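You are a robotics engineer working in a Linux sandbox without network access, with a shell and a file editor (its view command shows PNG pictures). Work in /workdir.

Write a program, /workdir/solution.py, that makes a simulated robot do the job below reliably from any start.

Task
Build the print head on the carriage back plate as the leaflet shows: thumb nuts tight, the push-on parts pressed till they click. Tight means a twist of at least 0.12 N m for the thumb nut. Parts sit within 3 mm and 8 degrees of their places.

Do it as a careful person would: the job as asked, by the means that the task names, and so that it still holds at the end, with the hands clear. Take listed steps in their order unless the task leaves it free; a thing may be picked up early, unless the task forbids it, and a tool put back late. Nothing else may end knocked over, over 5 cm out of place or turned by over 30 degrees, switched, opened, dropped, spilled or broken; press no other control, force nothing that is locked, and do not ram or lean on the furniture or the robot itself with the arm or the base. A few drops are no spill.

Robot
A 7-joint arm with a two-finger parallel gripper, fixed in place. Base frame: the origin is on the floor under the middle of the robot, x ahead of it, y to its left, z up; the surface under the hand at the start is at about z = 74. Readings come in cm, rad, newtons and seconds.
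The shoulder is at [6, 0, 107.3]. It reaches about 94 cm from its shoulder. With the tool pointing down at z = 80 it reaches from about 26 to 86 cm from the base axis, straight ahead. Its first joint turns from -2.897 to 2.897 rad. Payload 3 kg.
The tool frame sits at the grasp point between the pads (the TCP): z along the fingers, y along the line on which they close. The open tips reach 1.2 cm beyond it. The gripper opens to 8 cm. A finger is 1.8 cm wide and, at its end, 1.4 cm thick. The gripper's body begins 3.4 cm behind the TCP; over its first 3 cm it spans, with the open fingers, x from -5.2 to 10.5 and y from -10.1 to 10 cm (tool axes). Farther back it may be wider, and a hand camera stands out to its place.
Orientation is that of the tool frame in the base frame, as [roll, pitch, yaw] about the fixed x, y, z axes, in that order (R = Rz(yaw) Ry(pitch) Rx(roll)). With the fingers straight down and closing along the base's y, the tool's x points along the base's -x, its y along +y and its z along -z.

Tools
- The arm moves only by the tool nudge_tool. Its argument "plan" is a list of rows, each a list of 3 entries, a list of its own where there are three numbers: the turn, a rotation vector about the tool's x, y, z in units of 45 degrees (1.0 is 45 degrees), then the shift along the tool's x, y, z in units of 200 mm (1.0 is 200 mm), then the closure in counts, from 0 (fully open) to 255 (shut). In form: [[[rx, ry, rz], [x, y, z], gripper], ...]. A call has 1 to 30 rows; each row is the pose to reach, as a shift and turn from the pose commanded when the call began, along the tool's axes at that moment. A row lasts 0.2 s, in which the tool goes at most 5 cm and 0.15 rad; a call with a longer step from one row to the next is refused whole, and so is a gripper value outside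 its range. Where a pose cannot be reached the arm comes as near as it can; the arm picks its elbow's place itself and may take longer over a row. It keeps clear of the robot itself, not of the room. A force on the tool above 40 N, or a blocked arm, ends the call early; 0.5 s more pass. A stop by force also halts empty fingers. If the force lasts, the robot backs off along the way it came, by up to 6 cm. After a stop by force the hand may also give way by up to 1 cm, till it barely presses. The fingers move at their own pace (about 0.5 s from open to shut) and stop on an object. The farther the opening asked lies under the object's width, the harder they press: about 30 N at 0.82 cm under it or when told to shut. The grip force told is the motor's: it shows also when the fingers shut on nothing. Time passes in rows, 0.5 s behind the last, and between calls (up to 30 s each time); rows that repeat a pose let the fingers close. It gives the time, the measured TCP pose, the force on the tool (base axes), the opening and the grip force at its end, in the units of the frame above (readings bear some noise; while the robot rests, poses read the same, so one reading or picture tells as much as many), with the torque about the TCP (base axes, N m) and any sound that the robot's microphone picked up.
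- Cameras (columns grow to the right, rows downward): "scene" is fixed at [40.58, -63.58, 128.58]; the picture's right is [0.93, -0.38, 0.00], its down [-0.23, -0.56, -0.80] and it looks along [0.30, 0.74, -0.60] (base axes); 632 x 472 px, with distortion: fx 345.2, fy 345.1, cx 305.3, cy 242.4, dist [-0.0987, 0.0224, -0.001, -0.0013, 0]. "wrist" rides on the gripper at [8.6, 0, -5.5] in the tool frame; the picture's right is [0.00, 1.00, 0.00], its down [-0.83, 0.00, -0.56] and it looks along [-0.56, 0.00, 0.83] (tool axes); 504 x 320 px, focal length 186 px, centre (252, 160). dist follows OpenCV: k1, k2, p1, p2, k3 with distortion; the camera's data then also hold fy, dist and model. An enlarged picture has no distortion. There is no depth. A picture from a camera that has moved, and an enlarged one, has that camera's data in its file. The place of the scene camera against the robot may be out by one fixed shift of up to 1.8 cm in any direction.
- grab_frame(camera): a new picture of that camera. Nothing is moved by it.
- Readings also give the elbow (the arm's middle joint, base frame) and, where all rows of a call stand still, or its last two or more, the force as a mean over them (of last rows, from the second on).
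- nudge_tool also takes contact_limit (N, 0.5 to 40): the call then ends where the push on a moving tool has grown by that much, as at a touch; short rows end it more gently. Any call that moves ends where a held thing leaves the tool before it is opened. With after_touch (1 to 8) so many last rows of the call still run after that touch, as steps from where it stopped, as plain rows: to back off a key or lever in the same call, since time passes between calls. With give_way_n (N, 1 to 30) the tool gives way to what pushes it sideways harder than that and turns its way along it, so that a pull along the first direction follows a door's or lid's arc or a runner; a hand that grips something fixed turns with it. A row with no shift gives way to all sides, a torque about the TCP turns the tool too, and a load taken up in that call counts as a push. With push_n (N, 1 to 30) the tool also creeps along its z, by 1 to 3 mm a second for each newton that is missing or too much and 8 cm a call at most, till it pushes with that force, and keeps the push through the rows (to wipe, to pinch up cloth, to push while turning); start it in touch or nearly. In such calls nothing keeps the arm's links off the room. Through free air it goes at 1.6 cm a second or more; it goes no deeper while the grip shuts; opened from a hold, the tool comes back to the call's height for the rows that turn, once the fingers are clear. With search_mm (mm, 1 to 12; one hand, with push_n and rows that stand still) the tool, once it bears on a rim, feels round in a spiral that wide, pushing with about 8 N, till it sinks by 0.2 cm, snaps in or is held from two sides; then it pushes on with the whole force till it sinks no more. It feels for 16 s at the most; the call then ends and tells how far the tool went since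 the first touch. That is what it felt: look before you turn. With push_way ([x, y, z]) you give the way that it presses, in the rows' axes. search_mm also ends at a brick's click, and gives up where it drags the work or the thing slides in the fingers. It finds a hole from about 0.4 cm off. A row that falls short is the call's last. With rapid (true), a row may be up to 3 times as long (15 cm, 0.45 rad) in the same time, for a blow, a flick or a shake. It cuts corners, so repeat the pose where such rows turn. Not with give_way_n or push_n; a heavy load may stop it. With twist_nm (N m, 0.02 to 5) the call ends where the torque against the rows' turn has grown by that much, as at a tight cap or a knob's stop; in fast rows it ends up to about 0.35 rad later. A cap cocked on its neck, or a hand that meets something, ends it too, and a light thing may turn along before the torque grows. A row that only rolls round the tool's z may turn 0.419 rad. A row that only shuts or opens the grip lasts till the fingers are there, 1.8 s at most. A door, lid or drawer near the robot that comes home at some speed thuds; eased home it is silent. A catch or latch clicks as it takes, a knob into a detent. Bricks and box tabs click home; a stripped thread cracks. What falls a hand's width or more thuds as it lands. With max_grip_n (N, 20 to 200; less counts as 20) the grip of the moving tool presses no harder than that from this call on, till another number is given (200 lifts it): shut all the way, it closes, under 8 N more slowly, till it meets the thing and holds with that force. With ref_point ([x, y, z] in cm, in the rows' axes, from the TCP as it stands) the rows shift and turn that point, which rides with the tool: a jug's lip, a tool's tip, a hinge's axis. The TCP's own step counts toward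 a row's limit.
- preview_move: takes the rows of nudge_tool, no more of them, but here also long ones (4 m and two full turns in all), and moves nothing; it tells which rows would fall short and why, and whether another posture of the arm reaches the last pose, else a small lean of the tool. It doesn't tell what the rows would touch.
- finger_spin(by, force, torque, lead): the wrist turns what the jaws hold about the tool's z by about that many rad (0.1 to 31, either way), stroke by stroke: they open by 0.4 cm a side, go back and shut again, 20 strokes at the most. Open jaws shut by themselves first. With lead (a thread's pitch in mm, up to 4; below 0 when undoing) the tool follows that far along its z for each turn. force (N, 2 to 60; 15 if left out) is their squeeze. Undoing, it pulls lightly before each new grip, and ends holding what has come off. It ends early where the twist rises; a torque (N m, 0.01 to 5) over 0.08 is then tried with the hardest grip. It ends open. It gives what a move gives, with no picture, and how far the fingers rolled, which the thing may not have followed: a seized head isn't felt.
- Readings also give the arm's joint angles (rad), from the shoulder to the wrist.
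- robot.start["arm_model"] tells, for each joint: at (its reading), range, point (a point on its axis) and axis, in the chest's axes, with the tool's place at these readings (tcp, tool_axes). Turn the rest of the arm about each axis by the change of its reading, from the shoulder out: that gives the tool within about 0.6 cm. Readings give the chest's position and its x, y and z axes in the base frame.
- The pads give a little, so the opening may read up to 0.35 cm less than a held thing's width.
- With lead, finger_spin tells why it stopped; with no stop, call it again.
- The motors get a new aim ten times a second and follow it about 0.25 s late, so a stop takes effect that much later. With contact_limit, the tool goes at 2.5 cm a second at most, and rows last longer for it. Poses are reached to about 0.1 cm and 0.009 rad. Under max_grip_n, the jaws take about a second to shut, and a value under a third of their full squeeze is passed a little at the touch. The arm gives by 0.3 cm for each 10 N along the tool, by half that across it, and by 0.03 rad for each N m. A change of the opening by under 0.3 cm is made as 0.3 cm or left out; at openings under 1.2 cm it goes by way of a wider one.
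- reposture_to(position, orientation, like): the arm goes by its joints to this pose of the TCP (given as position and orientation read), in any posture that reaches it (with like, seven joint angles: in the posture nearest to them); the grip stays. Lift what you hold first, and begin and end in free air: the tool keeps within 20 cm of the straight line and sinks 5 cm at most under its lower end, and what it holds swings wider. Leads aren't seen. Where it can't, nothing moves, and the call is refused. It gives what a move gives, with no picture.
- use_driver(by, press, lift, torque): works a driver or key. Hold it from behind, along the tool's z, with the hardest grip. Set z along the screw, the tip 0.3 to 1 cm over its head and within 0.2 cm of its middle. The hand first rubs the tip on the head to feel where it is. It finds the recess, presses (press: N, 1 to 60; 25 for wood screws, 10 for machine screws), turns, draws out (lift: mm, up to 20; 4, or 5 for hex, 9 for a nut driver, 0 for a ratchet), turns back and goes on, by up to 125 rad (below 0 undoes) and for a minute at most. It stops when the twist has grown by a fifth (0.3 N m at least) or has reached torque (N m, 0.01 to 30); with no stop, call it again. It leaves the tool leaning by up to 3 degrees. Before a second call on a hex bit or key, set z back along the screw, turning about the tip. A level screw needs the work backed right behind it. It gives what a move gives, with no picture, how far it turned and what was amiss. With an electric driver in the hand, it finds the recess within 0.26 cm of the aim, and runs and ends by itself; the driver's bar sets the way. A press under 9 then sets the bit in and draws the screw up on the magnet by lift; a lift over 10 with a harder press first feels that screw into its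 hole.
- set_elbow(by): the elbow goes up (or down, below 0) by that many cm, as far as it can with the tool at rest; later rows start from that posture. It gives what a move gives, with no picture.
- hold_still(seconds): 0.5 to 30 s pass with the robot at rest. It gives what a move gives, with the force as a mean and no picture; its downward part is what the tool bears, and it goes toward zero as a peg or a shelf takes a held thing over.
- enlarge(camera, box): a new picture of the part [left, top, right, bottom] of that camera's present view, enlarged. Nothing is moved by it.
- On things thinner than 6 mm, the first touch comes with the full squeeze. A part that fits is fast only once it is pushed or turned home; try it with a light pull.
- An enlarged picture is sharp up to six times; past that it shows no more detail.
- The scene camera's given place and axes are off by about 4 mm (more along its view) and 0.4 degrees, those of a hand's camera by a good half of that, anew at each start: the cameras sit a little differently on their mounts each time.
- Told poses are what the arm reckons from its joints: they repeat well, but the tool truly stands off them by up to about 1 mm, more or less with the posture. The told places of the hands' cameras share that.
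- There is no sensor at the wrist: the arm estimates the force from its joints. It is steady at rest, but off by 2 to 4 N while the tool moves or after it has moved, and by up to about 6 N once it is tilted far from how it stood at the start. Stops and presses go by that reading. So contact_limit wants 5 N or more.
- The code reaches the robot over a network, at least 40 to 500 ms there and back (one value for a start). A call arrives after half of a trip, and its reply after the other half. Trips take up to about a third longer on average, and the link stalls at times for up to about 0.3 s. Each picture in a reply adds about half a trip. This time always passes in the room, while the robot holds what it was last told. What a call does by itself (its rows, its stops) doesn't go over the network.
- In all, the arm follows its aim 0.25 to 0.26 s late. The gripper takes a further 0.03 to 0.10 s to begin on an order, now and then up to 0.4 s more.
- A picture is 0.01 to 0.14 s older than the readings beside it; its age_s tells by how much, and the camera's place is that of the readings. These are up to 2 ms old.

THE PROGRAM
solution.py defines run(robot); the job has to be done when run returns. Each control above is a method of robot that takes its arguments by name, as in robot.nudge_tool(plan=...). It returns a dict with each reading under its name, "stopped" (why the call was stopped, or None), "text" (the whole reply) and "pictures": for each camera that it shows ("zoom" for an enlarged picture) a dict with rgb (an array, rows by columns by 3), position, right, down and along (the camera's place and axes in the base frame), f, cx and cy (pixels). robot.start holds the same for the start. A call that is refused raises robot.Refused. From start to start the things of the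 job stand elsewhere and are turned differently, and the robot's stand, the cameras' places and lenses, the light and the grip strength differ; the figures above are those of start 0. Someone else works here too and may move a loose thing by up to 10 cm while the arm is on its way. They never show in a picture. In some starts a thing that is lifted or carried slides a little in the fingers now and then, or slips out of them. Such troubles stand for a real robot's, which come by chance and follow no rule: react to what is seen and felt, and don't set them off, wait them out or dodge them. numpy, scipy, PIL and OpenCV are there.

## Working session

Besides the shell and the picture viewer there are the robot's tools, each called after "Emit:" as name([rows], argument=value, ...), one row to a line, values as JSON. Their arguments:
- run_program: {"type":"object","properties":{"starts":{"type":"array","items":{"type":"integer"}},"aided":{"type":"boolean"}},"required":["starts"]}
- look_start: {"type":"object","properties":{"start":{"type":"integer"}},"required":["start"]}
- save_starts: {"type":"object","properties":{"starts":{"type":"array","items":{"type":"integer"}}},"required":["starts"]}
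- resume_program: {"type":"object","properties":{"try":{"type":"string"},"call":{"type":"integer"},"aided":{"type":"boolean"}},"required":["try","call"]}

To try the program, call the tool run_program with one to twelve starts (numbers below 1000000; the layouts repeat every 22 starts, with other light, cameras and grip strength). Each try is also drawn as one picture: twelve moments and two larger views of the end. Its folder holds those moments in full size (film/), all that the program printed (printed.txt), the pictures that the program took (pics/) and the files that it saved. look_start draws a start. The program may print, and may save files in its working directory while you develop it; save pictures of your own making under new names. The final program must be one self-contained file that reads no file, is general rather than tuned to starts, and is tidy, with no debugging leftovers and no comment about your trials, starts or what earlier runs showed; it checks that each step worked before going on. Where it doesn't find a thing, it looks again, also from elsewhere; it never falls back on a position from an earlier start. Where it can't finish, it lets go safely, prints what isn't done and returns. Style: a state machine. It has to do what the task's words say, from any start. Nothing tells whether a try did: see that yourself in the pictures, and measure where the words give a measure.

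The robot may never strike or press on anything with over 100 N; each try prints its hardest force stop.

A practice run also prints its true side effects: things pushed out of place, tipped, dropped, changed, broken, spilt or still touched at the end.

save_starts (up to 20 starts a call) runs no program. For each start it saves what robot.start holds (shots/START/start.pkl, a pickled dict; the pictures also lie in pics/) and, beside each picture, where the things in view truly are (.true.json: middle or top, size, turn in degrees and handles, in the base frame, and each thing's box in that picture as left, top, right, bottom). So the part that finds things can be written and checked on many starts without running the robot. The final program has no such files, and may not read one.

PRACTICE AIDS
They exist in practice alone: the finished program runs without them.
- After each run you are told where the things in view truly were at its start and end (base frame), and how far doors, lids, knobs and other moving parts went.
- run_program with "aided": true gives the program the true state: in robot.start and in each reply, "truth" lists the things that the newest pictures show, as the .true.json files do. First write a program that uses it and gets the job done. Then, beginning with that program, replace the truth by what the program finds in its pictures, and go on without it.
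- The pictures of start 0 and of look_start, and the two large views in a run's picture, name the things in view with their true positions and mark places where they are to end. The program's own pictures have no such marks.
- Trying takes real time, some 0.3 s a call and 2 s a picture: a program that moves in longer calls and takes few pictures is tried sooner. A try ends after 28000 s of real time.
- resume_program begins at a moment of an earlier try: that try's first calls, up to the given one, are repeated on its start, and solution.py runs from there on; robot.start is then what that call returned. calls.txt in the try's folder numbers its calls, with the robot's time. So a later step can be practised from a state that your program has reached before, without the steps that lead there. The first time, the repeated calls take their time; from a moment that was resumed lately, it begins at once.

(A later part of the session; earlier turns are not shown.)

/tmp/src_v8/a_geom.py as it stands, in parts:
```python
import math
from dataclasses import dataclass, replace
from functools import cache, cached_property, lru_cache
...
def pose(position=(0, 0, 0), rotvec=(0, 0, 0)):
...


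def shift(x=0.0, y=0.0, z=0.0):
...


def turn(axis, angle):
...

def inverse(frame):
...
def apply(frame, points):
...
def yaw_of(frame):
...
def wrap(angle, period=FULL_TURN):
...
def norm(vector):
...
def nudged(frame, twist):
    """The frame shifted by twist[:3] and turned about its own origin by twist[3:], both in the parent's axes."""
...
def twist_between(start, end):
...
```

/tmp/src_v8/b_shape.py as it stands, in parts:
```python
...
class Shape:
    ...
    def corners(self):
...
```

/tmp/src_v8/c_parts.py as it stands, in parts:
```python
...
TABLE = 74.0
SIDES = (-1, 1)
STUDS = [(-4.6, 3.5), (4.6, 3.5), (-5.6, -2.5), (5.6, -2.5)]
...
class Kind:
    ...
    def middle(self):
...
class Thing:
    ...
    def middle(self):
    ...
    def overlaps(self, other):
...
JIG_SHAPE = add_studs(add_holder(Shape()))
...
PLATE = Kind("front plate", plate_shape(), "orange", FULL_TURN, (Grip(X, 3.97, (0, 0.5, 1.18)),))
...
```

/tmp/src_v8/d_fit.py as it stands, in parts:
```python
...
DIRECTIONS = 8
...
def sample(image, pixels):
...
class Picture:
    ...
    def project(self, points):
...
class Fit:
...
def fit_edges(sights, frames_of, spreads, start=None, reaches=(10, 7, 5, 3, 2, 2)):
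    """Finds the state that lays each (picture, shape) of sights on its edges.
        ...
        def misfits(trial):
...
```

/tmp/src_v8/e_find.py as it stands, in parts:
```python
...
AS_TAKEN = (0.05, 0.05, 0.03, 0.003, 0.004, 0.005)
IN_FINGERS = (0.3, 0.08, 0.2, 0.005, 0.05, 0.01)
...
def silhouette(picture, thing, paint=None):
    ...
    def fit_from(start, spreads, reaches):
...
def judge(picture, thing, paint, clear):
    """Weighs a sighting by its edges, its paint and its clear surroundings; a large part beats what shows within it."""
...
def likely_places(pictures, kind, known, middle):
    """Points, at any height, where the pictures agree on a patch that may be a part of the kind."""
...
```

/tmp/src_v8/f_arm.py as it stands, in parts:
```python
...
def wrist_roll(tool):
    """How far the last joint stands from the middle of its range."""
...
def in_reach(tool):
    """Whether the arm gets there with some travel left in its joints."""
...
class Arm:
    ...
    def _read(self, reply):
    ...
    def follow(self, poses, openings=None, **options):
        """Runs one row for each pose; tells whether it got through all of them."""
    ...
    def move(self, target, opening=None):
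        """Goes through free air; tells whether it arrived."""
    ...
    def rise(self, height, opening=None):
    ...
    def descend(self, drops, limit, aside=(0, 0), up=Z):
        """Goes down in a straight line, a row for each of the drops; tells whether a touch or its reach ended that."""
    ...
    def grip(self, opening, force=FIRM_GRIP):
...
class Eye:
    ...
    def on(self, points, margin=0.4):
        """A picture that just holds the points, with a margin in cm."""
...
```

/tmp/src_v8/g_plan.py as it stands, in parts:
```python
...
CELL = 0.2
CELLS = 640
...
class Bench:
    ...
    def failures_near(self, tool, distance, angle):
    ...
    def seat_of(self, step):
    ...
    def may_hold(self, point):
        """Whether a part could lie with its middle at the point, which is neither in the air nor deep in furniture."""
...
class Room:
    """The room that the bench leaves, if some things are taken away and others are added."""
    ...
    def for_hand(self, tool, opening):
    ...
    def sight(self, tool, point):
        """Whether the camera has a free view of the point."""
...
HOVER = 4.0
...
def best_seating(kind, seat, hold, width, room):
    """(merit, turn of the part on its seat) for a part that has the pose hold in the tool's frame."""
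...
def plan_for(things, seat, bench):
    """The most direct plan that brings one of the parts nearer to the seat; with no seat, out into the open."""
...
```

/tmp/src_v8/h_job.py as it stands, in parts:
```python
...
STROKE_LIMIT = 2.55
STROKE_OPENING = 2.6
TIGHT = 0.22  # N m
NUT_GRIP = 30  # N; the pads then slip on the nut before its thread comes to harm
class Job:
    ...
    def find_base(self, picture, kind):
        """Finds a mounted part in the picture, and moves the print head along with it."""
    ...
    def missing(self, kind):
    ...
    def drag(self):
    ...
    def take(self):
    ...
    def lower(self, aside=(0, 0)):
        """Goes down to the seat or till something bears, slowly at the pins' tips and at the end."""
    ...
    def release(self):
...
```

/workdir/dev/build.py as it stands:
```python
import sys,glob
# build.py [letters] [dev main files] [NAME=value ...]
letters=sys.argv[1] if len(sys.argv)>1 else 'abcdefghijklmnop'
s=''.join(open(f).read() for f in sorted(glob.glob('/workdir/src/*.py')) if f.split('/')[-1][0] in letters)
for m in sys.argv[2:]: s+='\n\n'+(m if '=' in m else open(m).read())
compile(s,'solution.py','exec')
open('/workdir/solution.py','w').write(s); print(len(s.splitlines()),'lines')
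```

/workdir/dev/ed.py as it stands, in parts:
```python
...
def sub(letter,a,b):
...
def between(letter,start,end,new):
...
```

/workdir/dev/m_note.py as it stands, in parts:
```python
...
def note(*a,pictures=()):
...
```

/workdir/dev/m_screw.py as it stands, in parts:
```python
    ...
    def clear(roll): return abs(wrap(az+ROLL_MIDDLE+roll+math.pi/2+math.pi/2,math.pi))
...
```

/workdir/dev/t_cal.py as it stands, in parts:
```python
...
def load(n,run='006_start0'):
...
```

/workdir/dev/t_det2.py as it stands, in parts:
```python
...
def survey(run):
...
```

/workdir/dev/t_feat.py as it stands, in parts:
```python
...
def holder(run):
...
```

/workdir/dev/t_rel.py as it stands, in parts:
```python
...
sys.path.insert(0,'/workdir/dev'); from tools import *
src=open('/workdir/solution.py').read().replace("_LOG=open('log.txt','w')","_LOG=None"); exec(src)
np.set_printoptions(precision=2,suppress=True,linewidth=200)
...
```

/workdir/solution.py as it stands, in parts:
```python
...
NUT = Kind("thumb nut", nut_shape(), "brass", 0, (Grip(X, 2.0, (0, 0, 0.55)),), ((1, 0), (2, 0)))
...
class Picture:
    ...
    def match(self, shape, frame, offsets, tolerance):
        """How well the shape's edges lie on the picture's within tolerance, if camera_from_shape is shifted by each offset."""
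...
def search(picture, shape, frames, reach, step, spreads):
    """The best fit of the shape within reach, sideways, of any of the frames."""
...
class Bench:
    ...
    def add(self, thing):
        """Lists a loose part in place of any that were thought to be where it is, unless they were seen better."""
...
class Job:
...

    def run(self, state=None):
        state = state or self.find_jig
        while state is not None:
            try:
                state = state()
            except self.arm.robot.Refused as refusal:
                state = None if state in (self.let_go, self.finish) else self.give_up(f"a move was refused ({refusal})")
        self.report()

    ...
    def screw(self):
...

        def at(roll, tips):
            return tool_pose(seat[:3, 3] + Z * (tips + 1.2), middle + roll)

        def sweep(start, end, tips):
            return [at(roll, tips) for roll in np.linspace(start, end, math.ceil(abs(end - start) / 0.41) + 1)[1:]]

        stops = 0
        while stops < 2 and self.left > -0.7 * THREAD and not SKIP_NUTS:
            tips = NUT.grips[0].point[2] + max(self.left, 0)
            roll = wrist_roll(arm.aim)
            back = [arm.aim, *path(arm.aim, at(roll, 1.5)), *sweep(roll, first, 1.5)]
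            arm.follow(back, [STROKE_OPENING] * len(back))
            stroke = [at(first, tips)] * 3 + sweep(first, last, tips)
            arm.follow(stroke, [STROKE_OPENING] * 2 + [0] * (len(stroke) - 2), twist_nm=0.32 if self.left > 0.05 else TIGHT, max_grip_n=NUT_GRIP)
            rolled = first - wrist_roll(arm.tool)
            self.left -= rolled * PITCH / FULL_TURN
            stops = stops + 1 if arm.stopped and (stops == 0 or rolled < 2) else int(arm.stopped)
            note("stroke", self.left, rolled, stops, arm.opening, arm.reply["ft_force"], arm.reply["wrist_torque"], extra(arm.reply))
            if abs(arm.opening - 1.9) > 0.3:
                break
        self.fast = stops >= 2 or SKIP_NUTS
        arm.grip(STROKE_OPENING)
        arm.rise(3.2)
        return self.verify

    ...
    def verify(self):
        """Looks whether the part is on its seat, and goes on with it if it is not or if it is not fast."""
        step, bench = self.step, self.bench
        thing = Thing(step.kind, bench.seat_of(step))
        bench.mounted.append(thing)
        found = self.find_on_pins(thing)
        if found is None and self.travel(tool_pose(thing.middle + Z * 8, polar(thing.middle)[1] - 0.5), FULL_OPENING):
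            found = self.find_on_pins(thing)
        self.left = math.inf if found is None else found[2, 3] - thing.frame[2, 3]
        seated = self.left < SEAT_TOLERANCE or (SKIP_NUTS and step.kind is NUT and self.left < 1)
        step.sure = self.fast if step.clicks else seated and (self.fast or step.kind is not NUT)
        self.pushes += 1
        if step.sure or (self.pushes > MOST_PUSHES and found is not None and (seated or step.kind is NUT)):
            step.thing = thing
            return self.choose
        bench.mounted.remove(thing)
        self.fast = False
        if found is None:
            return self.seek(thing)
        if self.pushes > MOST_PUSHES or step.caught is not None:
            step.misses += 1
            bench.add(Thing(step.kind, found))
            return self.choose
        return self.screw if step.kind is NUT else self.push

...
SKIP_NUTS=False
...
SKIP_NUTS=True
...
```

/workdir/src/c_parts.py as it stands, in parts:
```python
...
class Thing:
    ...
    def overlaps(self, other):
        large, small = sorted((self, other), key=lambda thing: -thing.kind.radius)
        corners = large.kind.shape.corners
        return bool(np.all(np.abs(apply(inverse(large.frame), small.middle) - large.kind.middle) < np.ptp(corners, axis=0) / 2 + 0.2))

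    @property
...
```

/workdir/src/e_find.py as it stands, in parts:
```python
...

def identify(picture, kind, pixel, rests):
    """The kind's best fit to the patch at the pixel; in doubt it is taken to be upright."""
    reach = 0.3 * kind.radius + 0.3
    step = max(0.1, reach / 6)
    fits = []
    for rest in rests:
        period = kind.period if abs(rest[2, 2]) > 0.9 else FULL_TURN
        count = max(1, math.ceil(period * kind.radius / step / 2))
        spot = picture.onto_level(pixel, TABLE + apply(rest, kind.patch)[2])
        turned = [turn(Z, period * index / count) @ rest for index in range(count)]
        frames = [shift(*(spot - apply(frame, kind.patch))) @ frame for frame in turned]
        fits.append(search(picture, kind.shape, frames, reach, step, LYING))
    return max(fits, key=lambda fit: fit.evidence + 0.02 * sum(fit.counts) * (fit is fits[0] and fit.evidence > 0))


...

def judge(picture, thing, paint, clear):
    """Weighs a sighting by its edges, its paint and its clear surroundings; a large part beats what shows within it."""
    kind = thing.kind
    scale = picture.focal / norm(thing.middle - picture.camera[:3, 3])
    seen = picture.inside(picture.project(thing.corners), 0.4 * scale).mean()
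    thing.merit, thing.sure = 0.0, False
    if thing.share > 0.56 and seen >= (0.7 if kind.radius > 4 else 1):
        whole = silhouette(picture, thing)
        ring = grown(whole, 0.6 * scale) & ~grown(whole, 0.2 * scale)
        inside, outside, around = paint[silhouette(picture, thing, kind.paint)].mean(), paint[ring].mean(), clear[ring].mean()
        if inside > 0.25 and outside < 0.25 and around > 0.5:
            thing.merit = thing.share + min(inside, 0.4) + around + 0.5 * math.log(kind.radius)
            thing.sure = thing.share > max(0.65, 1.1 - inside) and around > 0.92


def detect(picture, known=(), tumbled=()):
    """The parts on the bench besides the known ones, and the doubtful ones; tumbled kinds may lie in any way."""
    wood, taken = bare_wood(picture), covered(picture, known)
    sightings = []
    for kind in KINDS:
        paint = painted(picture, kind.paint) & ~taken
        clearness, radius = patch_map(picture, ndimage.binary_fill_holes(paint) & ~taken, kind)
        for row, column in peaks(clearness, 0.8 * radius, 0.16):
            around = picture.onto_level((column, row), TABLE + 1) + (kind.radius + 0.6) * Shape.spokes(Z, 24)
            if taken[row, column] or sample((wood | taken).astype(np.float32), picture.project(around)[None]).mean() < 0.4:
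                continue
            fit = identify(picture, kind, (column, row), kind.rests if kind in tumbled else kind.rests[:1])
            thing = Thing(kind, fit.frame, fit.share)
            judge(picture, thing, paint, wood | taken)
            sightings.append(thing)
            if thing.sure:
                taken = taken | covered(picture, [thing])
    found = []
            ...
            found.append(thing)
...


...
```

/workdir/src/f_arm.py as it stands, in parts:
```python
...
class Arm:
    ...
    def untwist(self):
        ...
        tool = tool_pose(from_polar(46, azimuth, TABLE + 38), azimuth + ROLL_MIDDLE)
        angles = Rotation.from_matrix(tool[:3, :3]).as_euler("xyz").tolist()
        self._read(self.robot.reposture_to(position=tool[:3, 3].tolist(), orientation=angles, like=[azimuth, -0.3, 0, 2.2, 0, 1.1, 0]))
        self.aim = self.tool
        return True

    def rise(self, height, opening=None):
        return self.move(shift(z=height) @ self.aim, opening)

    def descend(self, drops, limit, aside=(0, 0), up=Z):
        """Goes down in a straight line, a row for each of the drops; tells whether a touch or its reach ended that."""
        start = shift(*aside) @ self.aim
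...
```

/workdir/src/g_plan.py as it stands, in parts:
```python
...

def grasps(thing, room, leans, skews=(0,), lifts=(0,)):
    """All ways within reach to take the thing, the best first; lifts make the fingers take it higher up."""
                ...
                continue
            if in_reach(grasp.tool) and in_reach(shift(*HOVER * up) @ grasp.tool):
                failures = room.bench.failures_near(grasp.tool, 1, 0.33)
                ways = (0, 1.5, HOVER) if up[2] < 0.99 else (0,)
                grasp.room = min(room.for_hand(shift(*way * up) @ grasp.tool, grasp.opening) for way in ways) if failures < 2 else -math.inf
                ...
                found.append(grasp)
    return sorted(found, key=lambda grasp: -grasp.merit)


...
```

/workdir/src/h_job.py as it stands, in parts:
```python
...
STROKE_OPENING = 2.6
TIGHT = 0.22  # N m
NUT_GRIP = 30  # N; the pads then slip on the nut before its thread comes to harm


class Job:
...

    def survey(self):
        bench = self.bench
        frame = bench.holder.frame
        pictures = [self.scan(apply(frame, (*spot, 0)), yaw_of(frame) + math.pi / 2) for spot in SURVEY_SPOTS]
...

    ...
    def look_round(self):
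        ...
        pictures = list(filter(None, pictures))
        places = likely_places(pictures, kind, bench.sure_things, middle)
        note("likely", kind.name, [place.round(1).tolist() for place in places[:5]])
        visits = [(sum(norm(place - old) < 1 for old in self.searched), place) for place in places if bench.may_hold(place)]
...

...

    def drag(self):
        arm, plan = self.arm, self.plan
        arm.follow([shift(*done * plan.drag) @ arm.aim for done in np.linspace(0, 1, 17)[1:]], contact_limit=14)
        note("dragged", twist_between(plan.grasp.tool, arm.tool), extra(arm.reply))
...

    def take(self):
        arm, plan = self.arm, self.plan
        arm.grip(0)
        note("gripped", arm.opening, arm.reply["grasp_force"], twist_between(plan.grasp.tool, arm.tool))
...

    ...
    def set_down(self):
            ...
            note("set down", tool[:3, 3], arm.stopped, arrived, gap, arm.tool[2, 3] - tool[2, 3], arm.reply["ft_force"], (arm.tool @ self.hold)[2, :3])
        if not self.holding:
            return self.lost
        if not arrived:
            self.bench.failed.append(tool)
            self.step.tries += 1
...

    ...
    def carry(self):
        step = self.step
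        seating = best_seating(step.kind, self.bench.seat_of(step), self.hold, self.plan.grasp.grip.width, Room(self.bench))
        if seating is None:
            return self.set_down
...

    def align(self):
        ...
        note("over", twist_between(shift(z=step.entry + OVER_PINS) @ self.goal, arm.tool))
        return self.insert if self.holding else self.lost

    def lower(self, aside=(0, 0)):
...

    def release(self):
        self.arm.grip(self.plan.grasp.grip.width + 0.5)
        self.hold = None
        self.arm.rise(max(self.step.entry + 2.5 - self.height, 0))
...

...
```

```bash
cd /workdir; cat > dev/final.py <<'E'
import glob,re,ast,sys
s=''.join(open(f).read() for f in sorted(glob.glob('/workdir/src/*.py')))
s='\n'.join(l for l in s.split('\n') if not re.match(r'\s*(note|checkpoint)\(',l))
for a,b in ((' and not SKIP_NUTS',''),(' or SKIP_NUTS',''),(' or (SKIP_NUTS and step.kind is NUT and self.left < 1)',''),
            ('def run(self, state=None):\n        state = state or self.find_jig','def run(self):\n        state = self.find_jig')):
    assert s.count(a)==1,a; s=s.replace(a,b)
assert not re.search(r'SKIP_NUTS|note\(|extra\(|checkpoint',s)
tree=ast.parse(s)
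out=sys.argv[1] if len(sys.argv)>1 else '/workdir/solution.py'
open(out,'w').write(s if s.endswith('\n') else s+'\n')
L=s.split('\n'); print(len(L),'lines')
for i,l in enumerate(L,1):
    if len(l)>120: print(i,len(l),l.strip())
# names that are bound but never used
import collections
used=collections.Counter(); bound=set()
for n in ast.walk(tree):
    if isinstance(n,ast.Name): (used.update([n.id]) if isinstance(n.ctx,ast.Load) else bound.add(n.id))
    elif isinstance(n,ast.Attribute): (used.update([n.attr]) if isinstance(n.ctx,ast.Load) else bound.add(n.attr))
    elif isinstance(n,(ast.FunctionDef,ast.ClassDef)): bound.add(n.name)
    elif isinstance(n,ast.alias): bound.add(n.asname or n.name)
print('unused',sorted(b for b in bound if not used[b]))
for f in ast.walk(tree):
    if isinstance(f,ast.FunctionDef):
        lo={n.id for n in ast.walk(f) if isinstance(n,ast.Name) and isinstance(n.ctx,ast.Load)}
        st={n.id for n in ast.walk(f) if isinstance(n,ast.Name) and isinstance(n.ctx,ast.Store)}|{a.arg for a in f.args.args}
        if st-lo-{'_','self'}: print('unused in',f.name,st-lo-{'_','self'})
import builtins
allb=bound|{a.arg for f in ast.walk(tree) if isinstance(f,(ast.FunctionDef,ast.Lambda)) for a in f.args.args+[x for x in (f.args.vararg,f.args.kwarg) if x]}|set(dir(builtins))
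print('undefined',{n.id for n in ast.walk(tree) if isinstance(n,ast.Name)}-allb)
E
python3 dev/final.py /tmp/fin.py
```

```text
2277 lines
415 127 return max((frame @ pose(self.middle, Y * roll) @ shift(*-self.middle) for roll in rolls), key=lambda twin: twin[2, 2])
452 134 return bool(np.all(np.abs(apply(inverse(large.frame), small.middle) - large.kind.middle) < np.ptp(corners, axis=0) / 2 + 0.2))
566 131 counts = [max(2, math.ceil(norm(edge) / step) + 1) for edge in (lower[1] - lower[0], lower[3] - lower[0], upper[0] - lower[0])]
656 127 """How well the shape's edges lie on the picture's within tolerance, if camera_from_shape is shifted by each offset."""
665 127 directions = np.round(np.arctan2(normals[every, 1], normals[every, 0]) * DIRECTIONS / math.pi).astype(int) % DIRECTIONS
761 123 slopes = np.stack([np.concatenate(misfits(state + step)) - misfit for step in np.eye(len(state)) * 1e-4], 1) / 1e-4
878 133 core, around = (cv2.GaussianBlur(small, (0, 0), width * radius * shrink, borderType=cv2.BORDER_CONSTANT) for width in (0.6, 1.5))
916 125 """The held part's pose in the tool's frame: about as expected, unless it fits better slid or turned between the pads."""
927 138 fits = fit_from(expected, AS_TAKEN, (5, 4, 3, 2, 2)), fit_from(shift(*offsets[offset]) @ holds[angle], IN_FINGERS, (8, 6, 4, 3, 2, 2))
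945 126 inside, outside, around = paint[silhouette(picture, thing, kind.paint)].mean(), paint[ring].mean(), clear[ring].mean()
960 123 if taken[row, column] or sample((wood | taken).astype(np.float32), picture.project(around)[None]).mean() < 0.4:
995 121 axes = [middle[0] + np.arange(-16, 16, step), middle[1] + np.arange(-16, 16, step), TABLE + np.arange(0.3, 11, step)]
1013 125 near = np.linalg.norm(pixels - picture.project(place), axis=1) < 1.3 * radius * picture.focal / norm(place - eye)
1036 142 scores = sum(picture.match(kind.shape, back @ frame, offsets @ back[:3, :3].T, 0.4 * reach) for picture, back in zip(pictures, backs))
1042 121 fit = max(fits, key=lambda fit: fit.evidence - 0.01 * sum(fit.counts) * norm(twist_between(attitude, fit.frame)[3:]))
1043 123 for axis, side in product((Z, X, Y), SIDES) if kind.radius > 2 else ():  # fins and rings also fit one place further on
1182 135 self._read(self.robot.reposture_to(position=tool[:3, 3].tolist(), orientation=angles, like=[azimuth, -0.3, 0, 2.2, 0, 1.1, 0]))
1260 122 fit = fit_edges(sights, frames_of, [0.3] * 3 + [0.003] * 3, (*offsets[scores.argmax()], 0, 0, 0), (7, 5, 3, 2, 2))
1268 125 return [inverse(picture.tool @ nudged(self.mount, state[6:])) @ nudged(frame, state[:6]) for picture in pictures]
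1299 127 self.grid = np.dstack([self.corner + CELL * np.dstack(np.mgrid[:CELLS, :CELLS][::-1]), np.full((CELLS, CELLS), TABLE)])
1335 135 others = [other for other in self.sure_things if other.kind is thing.kind or (other in self.loose and other.kind is not PLATE)]
1336 127 return thing.corners[:, 2].min() > TABLE - 0.4 and not in_holder and not any(other.overlaps(thing) for other in others)
1345 123 columns, rows = np.moveaxis(np.clip((points[..., :2] - self.corner) / CELL + 0.5, 0, CELLS - 1).astype(int), -1, 0)
1512 140 grasp.room = min(room.for_hand(shift(*way * up) @ grasp.tool, grasp.opening) for way in ways) if failures < 2 else -math.inf
1513 129 effort = 0.6 * math.acos(min(-grasp.tool[2, 2], 1)) + abs(skew) + 0.5 * lift + 0.06 * abs(wrist_roll(grasp.tool))
1514 121 grasp.merit = min(grasp.room, 1.0) + 0.3 * room.sight(grasp.tool, thing.middle) - effort - 0.5 * failures
1547 121 if grasp.grip.mounts and grasp.room >= 0.2 and best_seating(thing.kind, seat, plan.hold, grasp.grip.width, room):
1578 128 others = sorted((other for other in bench.loose if other is not thing), key=lambda other: norm(other.middle - thing.middle))
1765 144 near = [other for other in others or self.bench.things if norm(other.middle - thing.middle) < other.kind.radius + thing.kind.radius + 4]
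1857 129 halves = [[guess @ turn(Z, half + angle) @ shift(y=-0.5) for angle in (-0.05, 0, 0.05)] for half in (0, math.pi)]
1858 123 fits = [search(picture, JIG_SHAPE, frames, 1.5, 0.25, (1, 1, 0.3, 0.002, 0.002, 0.2)) for frames in halves]
1887 139 return sum(step.kind is kind and step.thing is None for step in self.steps) > sum(thing.kind is kind for thing in self.bench.loose)
1892 130 if (hint in self.bench.loose and not hint.sure) or (hint.merit == 0 and hint.share > 0.4 and self.missing(hint.kind)):
1921 124 visits = [(sum(norm(place - old) < 1 for old in self.searched), place) for place in places if bench.may_hold(place)]
1956 121 self.plan = plan_for(self.early[:1], None, bench) if self.early else plan_for(things, bench.seat_of(step), bench)
1968 122 self.find_base(self.eye.on(apply(frame, [(*stud, z) for stud in STUDS for z in (2, 5)]), 1.5), self.step.base)
1992 139 if not self.arm.move(shift(*(HOVER - 1) * thing.up) @ tool) or self.arm.descend(np.linspace(0, HOVER - 1, 7)[1:], 12, up=thing.up):
2072 124 seating = best_seating(step.kind, self.bench.seat_of(step), self.hold, self.plan.grasp.grip.width, Room(self.bench))
2160 128 return [roll for roll in np.arange(-STROKE_LIMIT, STROKE_LIMIT + 0.01, 0.05) if abs(wrap(roll - to_pin, math.pi)) < 1.0]
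2193 145 arm.follow(stroke, [STROKE_OPENING] * 2 + [0] * (len(stroke) - 2), twist_nm=0.32 if self.left > 0.05 else TIGHT, max_grip_n=NUT_GRIP)
unused ['_', '__init__', '__post_init__']
undefined {'refusal'}
```

```bash
cd /workdir; (OMP_NUM_THREADS=1 timeout 550 python3 dev/t_det2.py > /tmp/det_before.txt 2>&1 &) ; OMP_NUM_THREADS=1 timeout 550 python3 dev/t_sim.py go > /tmp/sim_before.txt 2>&1; head -c 1500 dev/t_det2.py; echo; head -c 600 dev/t_sim.py; tail -3 /tmp/det_before.txt /tmp/sim_before.txt; python3 - <<'E'
import json,glob
zs=set()
for f in glob.glob('/workdir/shots/*/pics/*.true.json')+glob.glob('/workdir/shots/*/*.true.json'):
    d=json.load(open(f))
    L=d if isinstance(d,list) else d.get('things',d)
    for t in (L if isinstance(L,list) else L.values()):
        if isinstance(t,dict) and 'back plate' in str(t.get('name','')): zs.add(round(t['middle'][2],2))
print(zs)
E
```

```text
exec(open('/workdir/dev/t_feat.py').read().split("def features")[0])
def survey(run):
    T=truth(run); b=Bench(holder(run))
    for n in scans(run):
        p,d=pic(run,n); p.blockers=[]
        found,h=detect(p,[t for t in b.things if t.sure],{CLAMP})
        for t in found:
            b.add(t)
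    want={k:sum(s.kind is k for s in leaflet()) for k in KINDS}
    msg=[f"{k.name}{sum(t.kind is k for t in b.loose)-n:+d}" for k,n in want.items() if sum(t.kind is k for t in b.loose)!=n]
    off=[(n,round(min([norm((t.middle-c)[:2]) for t in b.loose if t.kind.name==n] or [99]),1)) for n,c in T]
    return f"{run} {msg} off {sorted({o for o in off if o[1]>0.45})} doubtful {[(t.kind.name,round(float(t.share),2)) for t in b.loose if not t.sure and t.kind is not WHEEL]}"
from multiprocessing import Pool
import __main__; __main__.survey=survey; survey.__module__='__main__'
with Pool(2) as P: print('\n'.join(P.map(survey,RUNS,1)))

# offline: plan the whole job from the first checkpoint of each run, with no physics
exec(open('/workdir/dev/t_feat.py').read().split("def features")[0])
def simulate(job,out):
    b=job.bench; early=hemmed_in(b,job.steps)
    for step in job.steps:
        for tries in range(8):
            if step.thing: break
            early=[t for t in early if t in b.loose]; plan=None
            while early and not plan:
                plan=plan_for(early[:1],None,b); early.pop(0)
            plan=plan or plan_for([t for t in b.loose if t.kind is step.kind],b.seat_of(step),b)
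            if not plan: tail: option used in invalid context -- 3
Traceback (most recent call last):
  File "<stdin>", line 7, in <module>
KeyError: 'middle'
```

```bash
cd /workdir; wc -l /tmp/det_before.txt /tmp/sim_before.txt; tail -n 4 /tmp/sim_before.txt | cut -c1-250; pgrep -fa t_det2; python3 - <<'E'
import json,glob
zs={}
for f in glob.glob('/workdir/shots/*/pics/*.true.json')+glob.glob('/workdir/shots/*/*.true.json'):
    d=json.load(open(f))
    L=d if isinstance(d,list) else d.get('things',d)
    for t in (L if isinstance(L,list) else L.values()):
        if isinstance(t,dict) and 'back plate' in str(t.get('name','')):
            k=[k for k in t if 'middle' in k or 'top' in k][0]
            zs[(k,round(t[k][2],1))]=zs.get((k,round(t[k][2],1)),0)+1
print(zs)
E
```

```text
   0 /tmp/det_before.txt
  20 /tmp/sim_before.txt
  20 total
022_start16 4s: thumb nut; clamp l-0.38; yellow duct
022_start17 5s: spacer; wheel l-0.49; thumb nut l0.38; clamp; yellow duct
022_start18 6s: shroud* l-0.63 r0.2; spacer; wheel; clamp; yellow duct
022_start19 3s: clamp; green duct; fan
10226 timeout 550 python3 dev/t_det2.py
  File "<stdin>", line 9, in <module>
IndexError: list index out of range
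```

```bash
cd /workdir; python3 - <<'E'
import json,glob
zs={}
for f in glob.glob('/workdir/shots/*/pics/*.true.json')+glob.glob('/workdir/shots/*/*.true.json'):
    d=json.load(open(f))
    L=d if isinstance(d,list) else d.get('things',d)
    for t in (L if isinstance(L,list) else L.values()):
        if isinstance(t,dict) and 'back plate' in str(t.get('name','')):
            last=t
            for k,v in t.items():
                if isinstance(v,list) and len(v)==3 and 70<v[2]<90: zs[(k,round(v[2],1))]=zs.get((k,round(v[2],1)),0)+1
print(zs,last)
E
while pgrep -f t_det2 >/dev/null; do sleep 5; done; wc -l /tmp/det_before.txt
```

```text
{('centre', 76.7): 2} {'name': 'carriage back plate', 'centre': [61.0, 21.5, 76.7], 'size': [13.6, 8.4, 4.6], 'yaw': -90.0, 'tilt': 0, 'foot_top_z': [74.4, 79.0], 'box': [221, 256, 261, 286]}
23 /tmp/det_before.txt
```

```bash
cd /workdir; cat > /tmp/e2.py <<'E'
exec(open('/workdir/dev/ed.py').read())
sub('a','import math\n','''"""Builds the print head on the carriage back plate, part by part as the leaflet shows.

Everything is found with the hand camera, by fitting models of the parts to the edges in its pictures. The robot
finds the back plate and surveys the bench round it. Then, for each step of the leaflet, it takes a part, looks how
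that sits in the fingers, lowers it onto its pins, presses or screws it home and looks whether it is on its seat.
A part that lies badly is first set down in the open; one that is gone or has been dropped is looked for anew.

The state machine is the class Job at the end of the file.
"""

import math
''')
sub('c','''        return max((frame @ pose(self.middle, Y * roll) @ shift(*-self.middle) for roll in rolls), key=lambda twin: twin[2, 2])
''','''        twins = [frame @ pose(self.middle, Y * roll) @ shift(*-self.middle) for roll in rolls]
        return max(twins, key=lambda twin: twin[2, 2])
''')
sub('c','''        corners = large.kind.shape.corners
        return bool(np.all(np.abs(apply(inverse(large.frame), small.middle) - large.kind.middle) < np.ptp(corners, axis=0) / 2 + 0.2))
''','''        offset = apply(inverse(large.frame), small.middle) - large.kind.middle
        return bool(np.all(np.abs(offset) < np.ptp(large.kind.shape.corners, axis=0) / 2 + 0.2))

    def distance_to(self, other):
        return norm(other.middle - self.middle)
''')
sub('c','''    counts = [max(2, math.ceil(norm(edge) / step) + 1) for edge in (lower[1] - lower[0], lower[3] - lower[0], upper[0] - lower[0])]
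''','''    counts = [max(2, math.ceil(norm(corner - lower[0]) / step) + 1) for corner in (lower[1], lower[3], upper[0])]
''')
sub('d','''"""How well the shape's edges lie on the picture's within tolerance, if camera_from_shape is shifted by each offset."""''','''"""How well the shape's edges lie on the picture's, if camera_from_shape is shifted by each of the offsets."""''')
sub('d','''        directions = np.round(np.arctan2(normals[every, 1], normals[every, 0]) * DIRECTIONS / math.pi).astype(int) % DIRECTIONS
''','''        angles = np.arctan2(normals[every, 1], normals[every, 0])
        directions = np.round(angles * DIRECTIONS / math.pi).astype(int) % DIRECTIONS
''')
sub('d','''        slopes = np.stack([np.concatenate(misfits(state + step)) - misfit for step in np.eye(len(state)) * 1e-4], 1) / 1e-4
''','''        changes = [np.concatenate(misfits(state + probe)) - misfit for probe in np.eye(len(state)) * 1e-4]
        slopes = np.stack(changes, axis=1) / 1e-4
''')
sub('e','''    core, around = (cv2.GaussianBlur(small, (0, 0), width * radius * shrink, borderType=cv2.BORDER_CONSTANT) for width in (0.6, 1.5))
''','''    widths = np.array([0.6, 1.5]) * radius * shrink
    core, around = (cv2.GaussianBlur(small, (0, 0), width, borderType=cv2.BORDER_CONSTANT) for width in widths)
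''')
sub('e','''"""The held part's pose in the tool's frame: about as expected, unless it fits better slid or turned between the pads."""''','''"""The held part's pose in the tool's frame: about as expected, or slid and turned between the pads."""''')
sub('e','''    fits = fit_from(expected, AS_TAKEN, (5, 4, 3, 2, 2)), fit_from(shift(*offsets[offset]) @ holds[angle], IN_FINGERS, (8, 6, 4, 3, 2, 2))
    return max(fits, key=lambda fit: fit.share)
''','''    unmoved = fit_from(expected, AS_TAKEN, (5, 4, 3, 2, 2))
    slid = fit_from(shift(*offsets[offset]) @ holds[angle], IN_FINGERS, (8, 6, 4, 3, 2, 2))
    return max(unmoved, slid, key=lambda fit: fit.share)
''')
sub('e','''        inside, outside, around = paint[silhouette(picture, thing, kind.paint)].mean(), paint[ring].mean(), clear[ring].mean()
''','''        inside = paint[silhouette(picture, thing, kind.paint)].mean()
        outside, around = paint[ring].mean(), clear[ring].mean()
''')
sub('e','''            if taken[row, column] or sample((wood | taken).astype(np.float32), picture.project(around)[None]).mean() < 0.4:
''','''            clear = wood | taken
            if taken[row, column] or sample(clear.astype(np.float32), picture.project(around)[None]).mean() < 0.4:
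''')
sub('e','judge(picture, thing, paint, wood | taken)','judge(picture, thing, paint, clear)')
sub('e','''    axes = [middle[0] + np.arange(-16, 16, step), middle[1] + np.arange(-16, 16, step), TABLE + np.arange(0.3, 11, step)]
''','''    across = np.arange(-16, 16, step)
    axes = [middle[0] + across, middle[1] + across, TABLE + np.arange(0.3, 11, step)]
''')
sub('e','''            near = np.linalg.norm(pixels - picture.project(place), axis=1) < 1.3 * radius * picture.focal / norm(place - eye)
''','''            reach = 1.3 * radius * picture.focal / norm(place - eye)
            near = np.linalg.norm(pixels - picture.project(place), axis=1) < reach
''')
sub('e','''        scores = sum(picture.match(kind.shape, back @ frame, offsets @ back[:3, :3].T, 0.4 * reach) for picture, back in zip(pictures, backs))
''','''        scores = sum(
            picture.match(kind.shape, back @ frame, offsets @ back[:3, :3].T, 0.4 * reach)
            for picture, back in zip(pictures, backs)
        )
''')
sub('e','''    fit = max(fits, key=lambda fit: fit.evidence - 0.01 * sum(fit.counts) * norm(twist_between(attitude, fit.frame)[3:]))
    for axis, side in product((Z, X, Y), SIDES) if kind.radius > 2 else ():  # fins and rings also fit one place further on
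''','''    fit = max(fits, key=lambda fit: fit.evidence - 0.01 * sum(fit.counts) * angle_between(attitude, fit.frame))
    # Fins and rings also fit one place further on, so the neighbouring places are tried too.
    for axis, side in product((Z, X, Y), SIDES) if kind.radius > 2 else ():
''')
open('/workdir/src/a_geom.py','a').write('''

def angle_between(start, end):
    return norm(twist_between(start, end)[3:])
''')
between('f','''        angles = Rotation.from_matrix(tool[:3, :3]).as_euler''','''    def rise(''','''        angles = Rotation.from_matrix(tool[:3, :3]).as_euler("xyz").tolist()
        usual = [azimuth, -0.3, 0, 2.2, 0, 1.1, 0]
        try:
            self._read(self.robot.reposture_to(position=tool[:3, 3].tolist(), orientation=angles, like=usual))
            self.aim = self.tool
        except self.robot.Refused:
            self.move(tool)
        return True

''')
sub('f','''        fit = fit_edges(sights, frames_of, [0.3] * 3 + [0.003] * 3, (*offsets[scores.argmax()], 0, 0, 0), (7, 5, 3, 2, 2))
''','''        start = (*offsets[scores.argmax()], 0, 0, 0)
        fit = fit_edges(sights, frames_of, [0.3] * 3 + [0.003] * 3, start, (7, 5, 3, 2, 2))
''')
sub('f','''            return [inverse(picture.tool @ nudged(self.mount, state[6:])) @ nudged(frame, state[:6]) for picture in pictures]
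''','''            place, mount = nudged(frame, state[:6]), nudged(self.mount, state[6:])
            return [inverse(picture.tool @ mount) @ place for picture in pictures]
''')
sub('g','''        self.grid = np.dstack([self.corner + CELL * np.dstack(np.mgrid[:CELLS, :CELLS][::-1]), np.full((CELLS, CELLS), TABLE)])
''','''        flat = self.corner + CELL * np.dstack(np.mgrid[:CELLS, :CELLS][::-1])
        self.grid = np.dstack([flat, np.full((CELLS, CELLS), TABLE)])
''')
sub('g','''        others = [other for other in self.sure_things if other.kind is thing.kind or (other in self.loose and other.kind is not PLATE)]
        return thing.corners[:, 2].min() > TABLE - 0.4 and not in_holder and not any(other.overlaps(thing) for other in others)
''','''        in_other = any(
            other.overlaps(thing)
            for other in self.sure_things
            if other.kind is thing.kind or (other in self.loose and other.kind is not PLATE)
        )
        return thing.corners[:, 2].min() > TABLE - 0.4 and not in_holder and not in_other
''')
sub('g','''        columns, rows = np.moveaxis(np.clip((points[..., :2] - self.corner) / CELL + 0.5, 0, CELLS - 1).astype(int), -1, 0)
        return rows, columns
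''','''        indices = np.clip((points[..., :2] - self.corner) / CELL + 0.5, 0, CELLS - 1).astype(int)
        return indices[..., 1], indices[..., 0]
''')
between('g','''            if in_reach(grasp.tool) and in_reach(shift(*HOVER * up) @ grasp.tool):
''','''    return sorted(found, key=lambda grasp: -grasp.merit)''','''            if in_reach(grasp.tool) and in_reach(shift(*HOVER * up) @ grasp.tool):
                found.append(rated(grasp, thing.middle, up, room, lift))
''')
sub('g','''def grasps(thing, room''','''def rated(grasp, middle, up, room, lift):
    """Gives the grasp its room and its merit; the hand comes down to it against the direction up."""
    tool = grasp.tool
    failures = room.bench.failures_near(tool, 1, 0.33)
    ways = (0, 1.5, HOVER) if up[2] < 0.99 else (0,)
    margins = (room.for_hand(shift(*way * up) @ tool, grasp.opening) for way in ways)
    grasp.room = min(margins) if failures < 2 else -math.inf
    effort = 0.6 * math.acos(min(-tool[2, 2], 1)) + abs(grasp.skew) + 0.5 * lift + 0.06 * abs(wrist_roll(tool))
    grasp.merit = min(grasp.room, 1.0) + 0.3 * room.sight(tool, middle) - effort - 0.5 * failures
    return grasp


def grasps(thing, room''')
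sub('g','''        if grasp.grip.mounts and grasp.room >= 0.2 and best_seating(thing.kind, seat, plan.hold, grasp.grip.width, room):
''','''        suits = grasp.grip.mounts and grasp.room >= 0.2
        if suits and best_seating(thing.kind, seat, plan.hold, grasp.grip.width, room):
''')
sub('g','''key=lambda other: norm(other.middle - thing.middle))
    near = [other for other in others[:6] if norm(other.middle - thing.middle) < 17]
''','''key=thing.distance_to)
    near = [other for other in others[:6] if thing.distance_to(other) < 17]
''')
sub('h','''        near = [other for other in others or self.bench.things if norm(other.middle - thing.middle) < other.kind.radius + thing.kind.radius + 4]
''','''        reach = thing.kind.radius + 4
        near = [other for other in others or self.bench.things if thing.distance_to(other) < other.kind.radius + reach]
''')
sub('h','''                halves = [[guess @ turn(Z, half + angle) @ shift(y=-0.5) for angle in (-0.05, 0, 0.05)] for half in (0, math.pi)]
                fits = [search(picture, JIG_SHAPE, frames, 1.5, 0.25, (1, 1, 0.3, 0.002, 0.002, 0.2)) for frames in halves]
                fit = max(fits, key=lambda fit: fit.share)
                note("jig guess", [fit.share for fit in fits], fit.frame[:3, 3], yaw_of(fit.frame))
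''','''                fit = fit_jig(picture, guess)
                note("jig guess", fit.share, fit.frame[:3, 3], yaw_of(fit.frame))
''')
sub('e','''def identify(picture''','''def fit_jig(picture, guess):
    """The jig's best fit near the guess, which may be out by half a turn."""
    fits = []
    for half in (0, math.pi):
        frames = [guess @ turn(Z, half + angle) @ shift(y=-0.5) for angle in (-0.05, 0, 0.05)]
        fits.append(search(picture, JIG_SHAPE, frames, 1.5, 0.25, (1, 1, 0.3, 0.002, 0.002, 0.2)))
    return max(fits, key=lambda fit: fit.share)


def identify(picture''')
sub('h','''        return sum(step.kind is kind and step.thing is None for step in self.steps) > sum(thing.kind is kind for thing in self.bench.loose)
''','''        needed = sum(step.kind is kind and step.thing is None for step in self.steps)
        return needed > sum(thing.kind is kind for thing in self.bench.loose)
''')
sub('h','''            if (hint in self.bench.loose and not hint.sure) or (hint.merit == 0 and hint.share > 0.4 and self.missing(hint.kind)):
''','''            doubtful = hint in self.bench.loose and not hint.sure
            if doubtful or (hint.merit == 0 and hint.share > 0.4 and self.missing(hint.kind)):
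''')
sub('h','''        visits = [(sum(norm(place - old) < 1 for old in self.searched), place) for place in places if bench.may_hold(place)]
''','''        visits = [(sum(norm(place - old) < 1 for old in self.searched), place) for place in filter(bench.may_hold, places)]
''') if 0 else None
sub('h','''        places = likely_places(pictures, kind, bench.sure_things, middle)
''','''        places = list(filter(bench.may_hold, likely_places(pictures, kind, bench.sure_things, middle)))
''')
sub('h',''' for place in places if bench.may_hold(place)]''',''' for place in places]''')
sub('h','''        self.plan = plan_for(self.early[:1], None, bench) if self.early else plan_for(things, bench.seat_of(step), bench)
''','''        self.plan = plan_for(self.early[:1] or things, None if self.early else bench.seat_of(step), bench)
''')
sub('h','''            self.find_base(self.eye.on(apply(frame, [(*stud, z) for stud in STUDS for z in (2, 5)]), 1.5), self.step.base)
''','''            studs = apply(frame, [(*stud, z) for stud in STUDS for z in (2, 5)])
            self.find_base(self.eye.on(studs, 1.5), self.step.base)
''')
sub('h','''        if not self.arm.move(shift(*(HOVER - 1) * thing.up) @ tool) or self.arm.descend(np.linspace(0, HOVER - 1, 7)[1:], 12, up=thing.up):
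            return self.back_off
        return self.take if plan.drag is None else self.drag
''','''        return self.reach

    def reach(self):
        """Lowers the open fingers round the part."""
        arm, plan, up = self.arm, self.plan, self.plan.thing.up
        over = arm.move(shift(*(HOVER - 1) * up) @ plan.grasp.tool)
        if not over or arm.descend(np.linspace(0, HOVER - 1, 7)[1:], 12, up=up):
            return self.back_off
        return self.take if plan.drag is None else self.drag
''')
sub('h','''        step = self.step
        seating = best_seating(step.kind, self.bench.seat_of(step), self.hold, self.plan.grasp.grip.width, Room(self.bench))
''','''        """Brings the held part over its seat."""
        step, bench = self.step, self.bench
        seating = best_seating(step.kind, bench.seat_of(step), self.hold, self.plan.grasp.grip.width, Room(bench))
''')
sub('h','''        return [roll for roll in np.arange(-STROKE_LIMIT, STROKE_LIMIT + 0.01, 0.05) if abs(wrap(roll - to_pin, math.pi)) < 1.0]
''','''        rolls = np.arange(-STROKE_LIMIT, STROKE_LIMIT + 0.01, 0.05)
        return [roll for roll in rolls if abs(wrap(roll - to_pin, math.pi)) < 1.0]
''')
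sub('h','''            arm.follow(stroke, [STROKE_OPENING] * 2 + [0] * (len(stroke) - 2), twist_nm=0.32 if self.left > 0.05 else TIGHT, max_grip_n=NUT_GRIP)
''','''            openings = [STROKE_OPENING] * 2 + [0] * (len(stroke) - 2)
            arm.follow(stroke, openings, twist_nm=JAMMED if self.left > 0.05 else TIGHT, max_grip_n=NUT_GRIP)
''')
sub('h','''TIGHT = 0.22  # N m
''','''TIGHT = 0.22  # N m
JAMMED = 0.32  # N m; ends a stroke while the nut is still on its way down
''')
sub('h','''        return self.insert if self.holding else self.lost
''','''        if not self.holding:
            return self.lost
        return self.insert if self.height < step.entry + 0.9 else self.set_down
''')
sub('h','''    def drag(self):
''','''    def drag(self):
        """Drags the part out into the open with the fingertips."""
''')
sub('h','''    def take(self):
''','''    def take(self):
        """Shuts the fingers; their opening tells whether they have the part."""
''')
sub('h','''    def survey(self):
''','''    def survey(self):
        """Looks at the bench all round the holder."""
''')
sub('h','''    def release(self):
''','''    def release(self):
        """Lets go of the part and rises above the pins."""
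''')
E
python3 /tmp/e2.py && python3 dev/final.py /tmp/fin.py; (OMP_NUM_THREADS=1 timeout 560 python3 dev/t_det2.py > /tmp/det_after.txt 2>&1 &) ; OMP_NUM_THREADS=1 timeout 550 python3 dev/t_sim.py go > /tmp/sim_after.txt 2>&1; while pgrep -f t_det2 >/dev/null; do sleep 5; done; diff /tmp/det_before.txt /tmp/det_after.txt && echo same; diff <(sed 's/ [0-9]*s:/:/' /tmp/sim_before.txt) <(sed 's/ [0-9]*s:/:/' /tmp/sim_after.txt) && echo same; head -5 dev/t_feat.py | cut -c1-200
```

```text
2353 lines
unused ['_', '__init__', '__post_init__']
undefined {'refusal'}
same
same
import sys; sys.argv=sys.argv[:1]+sys.argv[1:]; __name__='x'
exec(open('/workdir/dev/t_rel.py').read())
import json
NAMES={'wheel spacer':'spacer','carriage wheel':'wheel','carriage front plate':'front plate','hot end':'hot end','hot end fan':'fan','thumb nut':'thumb nut','hot end clamp':'clamp','fan shroud':'shrou
def truth(run):
```

```bash
cd /workdir; head -3 dev/t_rel.py | cut -c1-200; rm -rf /tmp/src_v9; cp -r src /tmp/src_v9; python3 dev/build.py abcdefgh dev/m_note.py; df -h /workdir | tail -1; du -sh runs
```

```text
import sys,re,pickle,glob
sys.path.insert(0,'/workdir/dev'); from tools import *
src=open('/workdir/solution.py').read().replace("_LOG=open('log.txt','w')","_LOG=None"); exec(src)
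2499 lines
/dev/vda        252G  9.7G   72G  12% /
8.0G	runs
```

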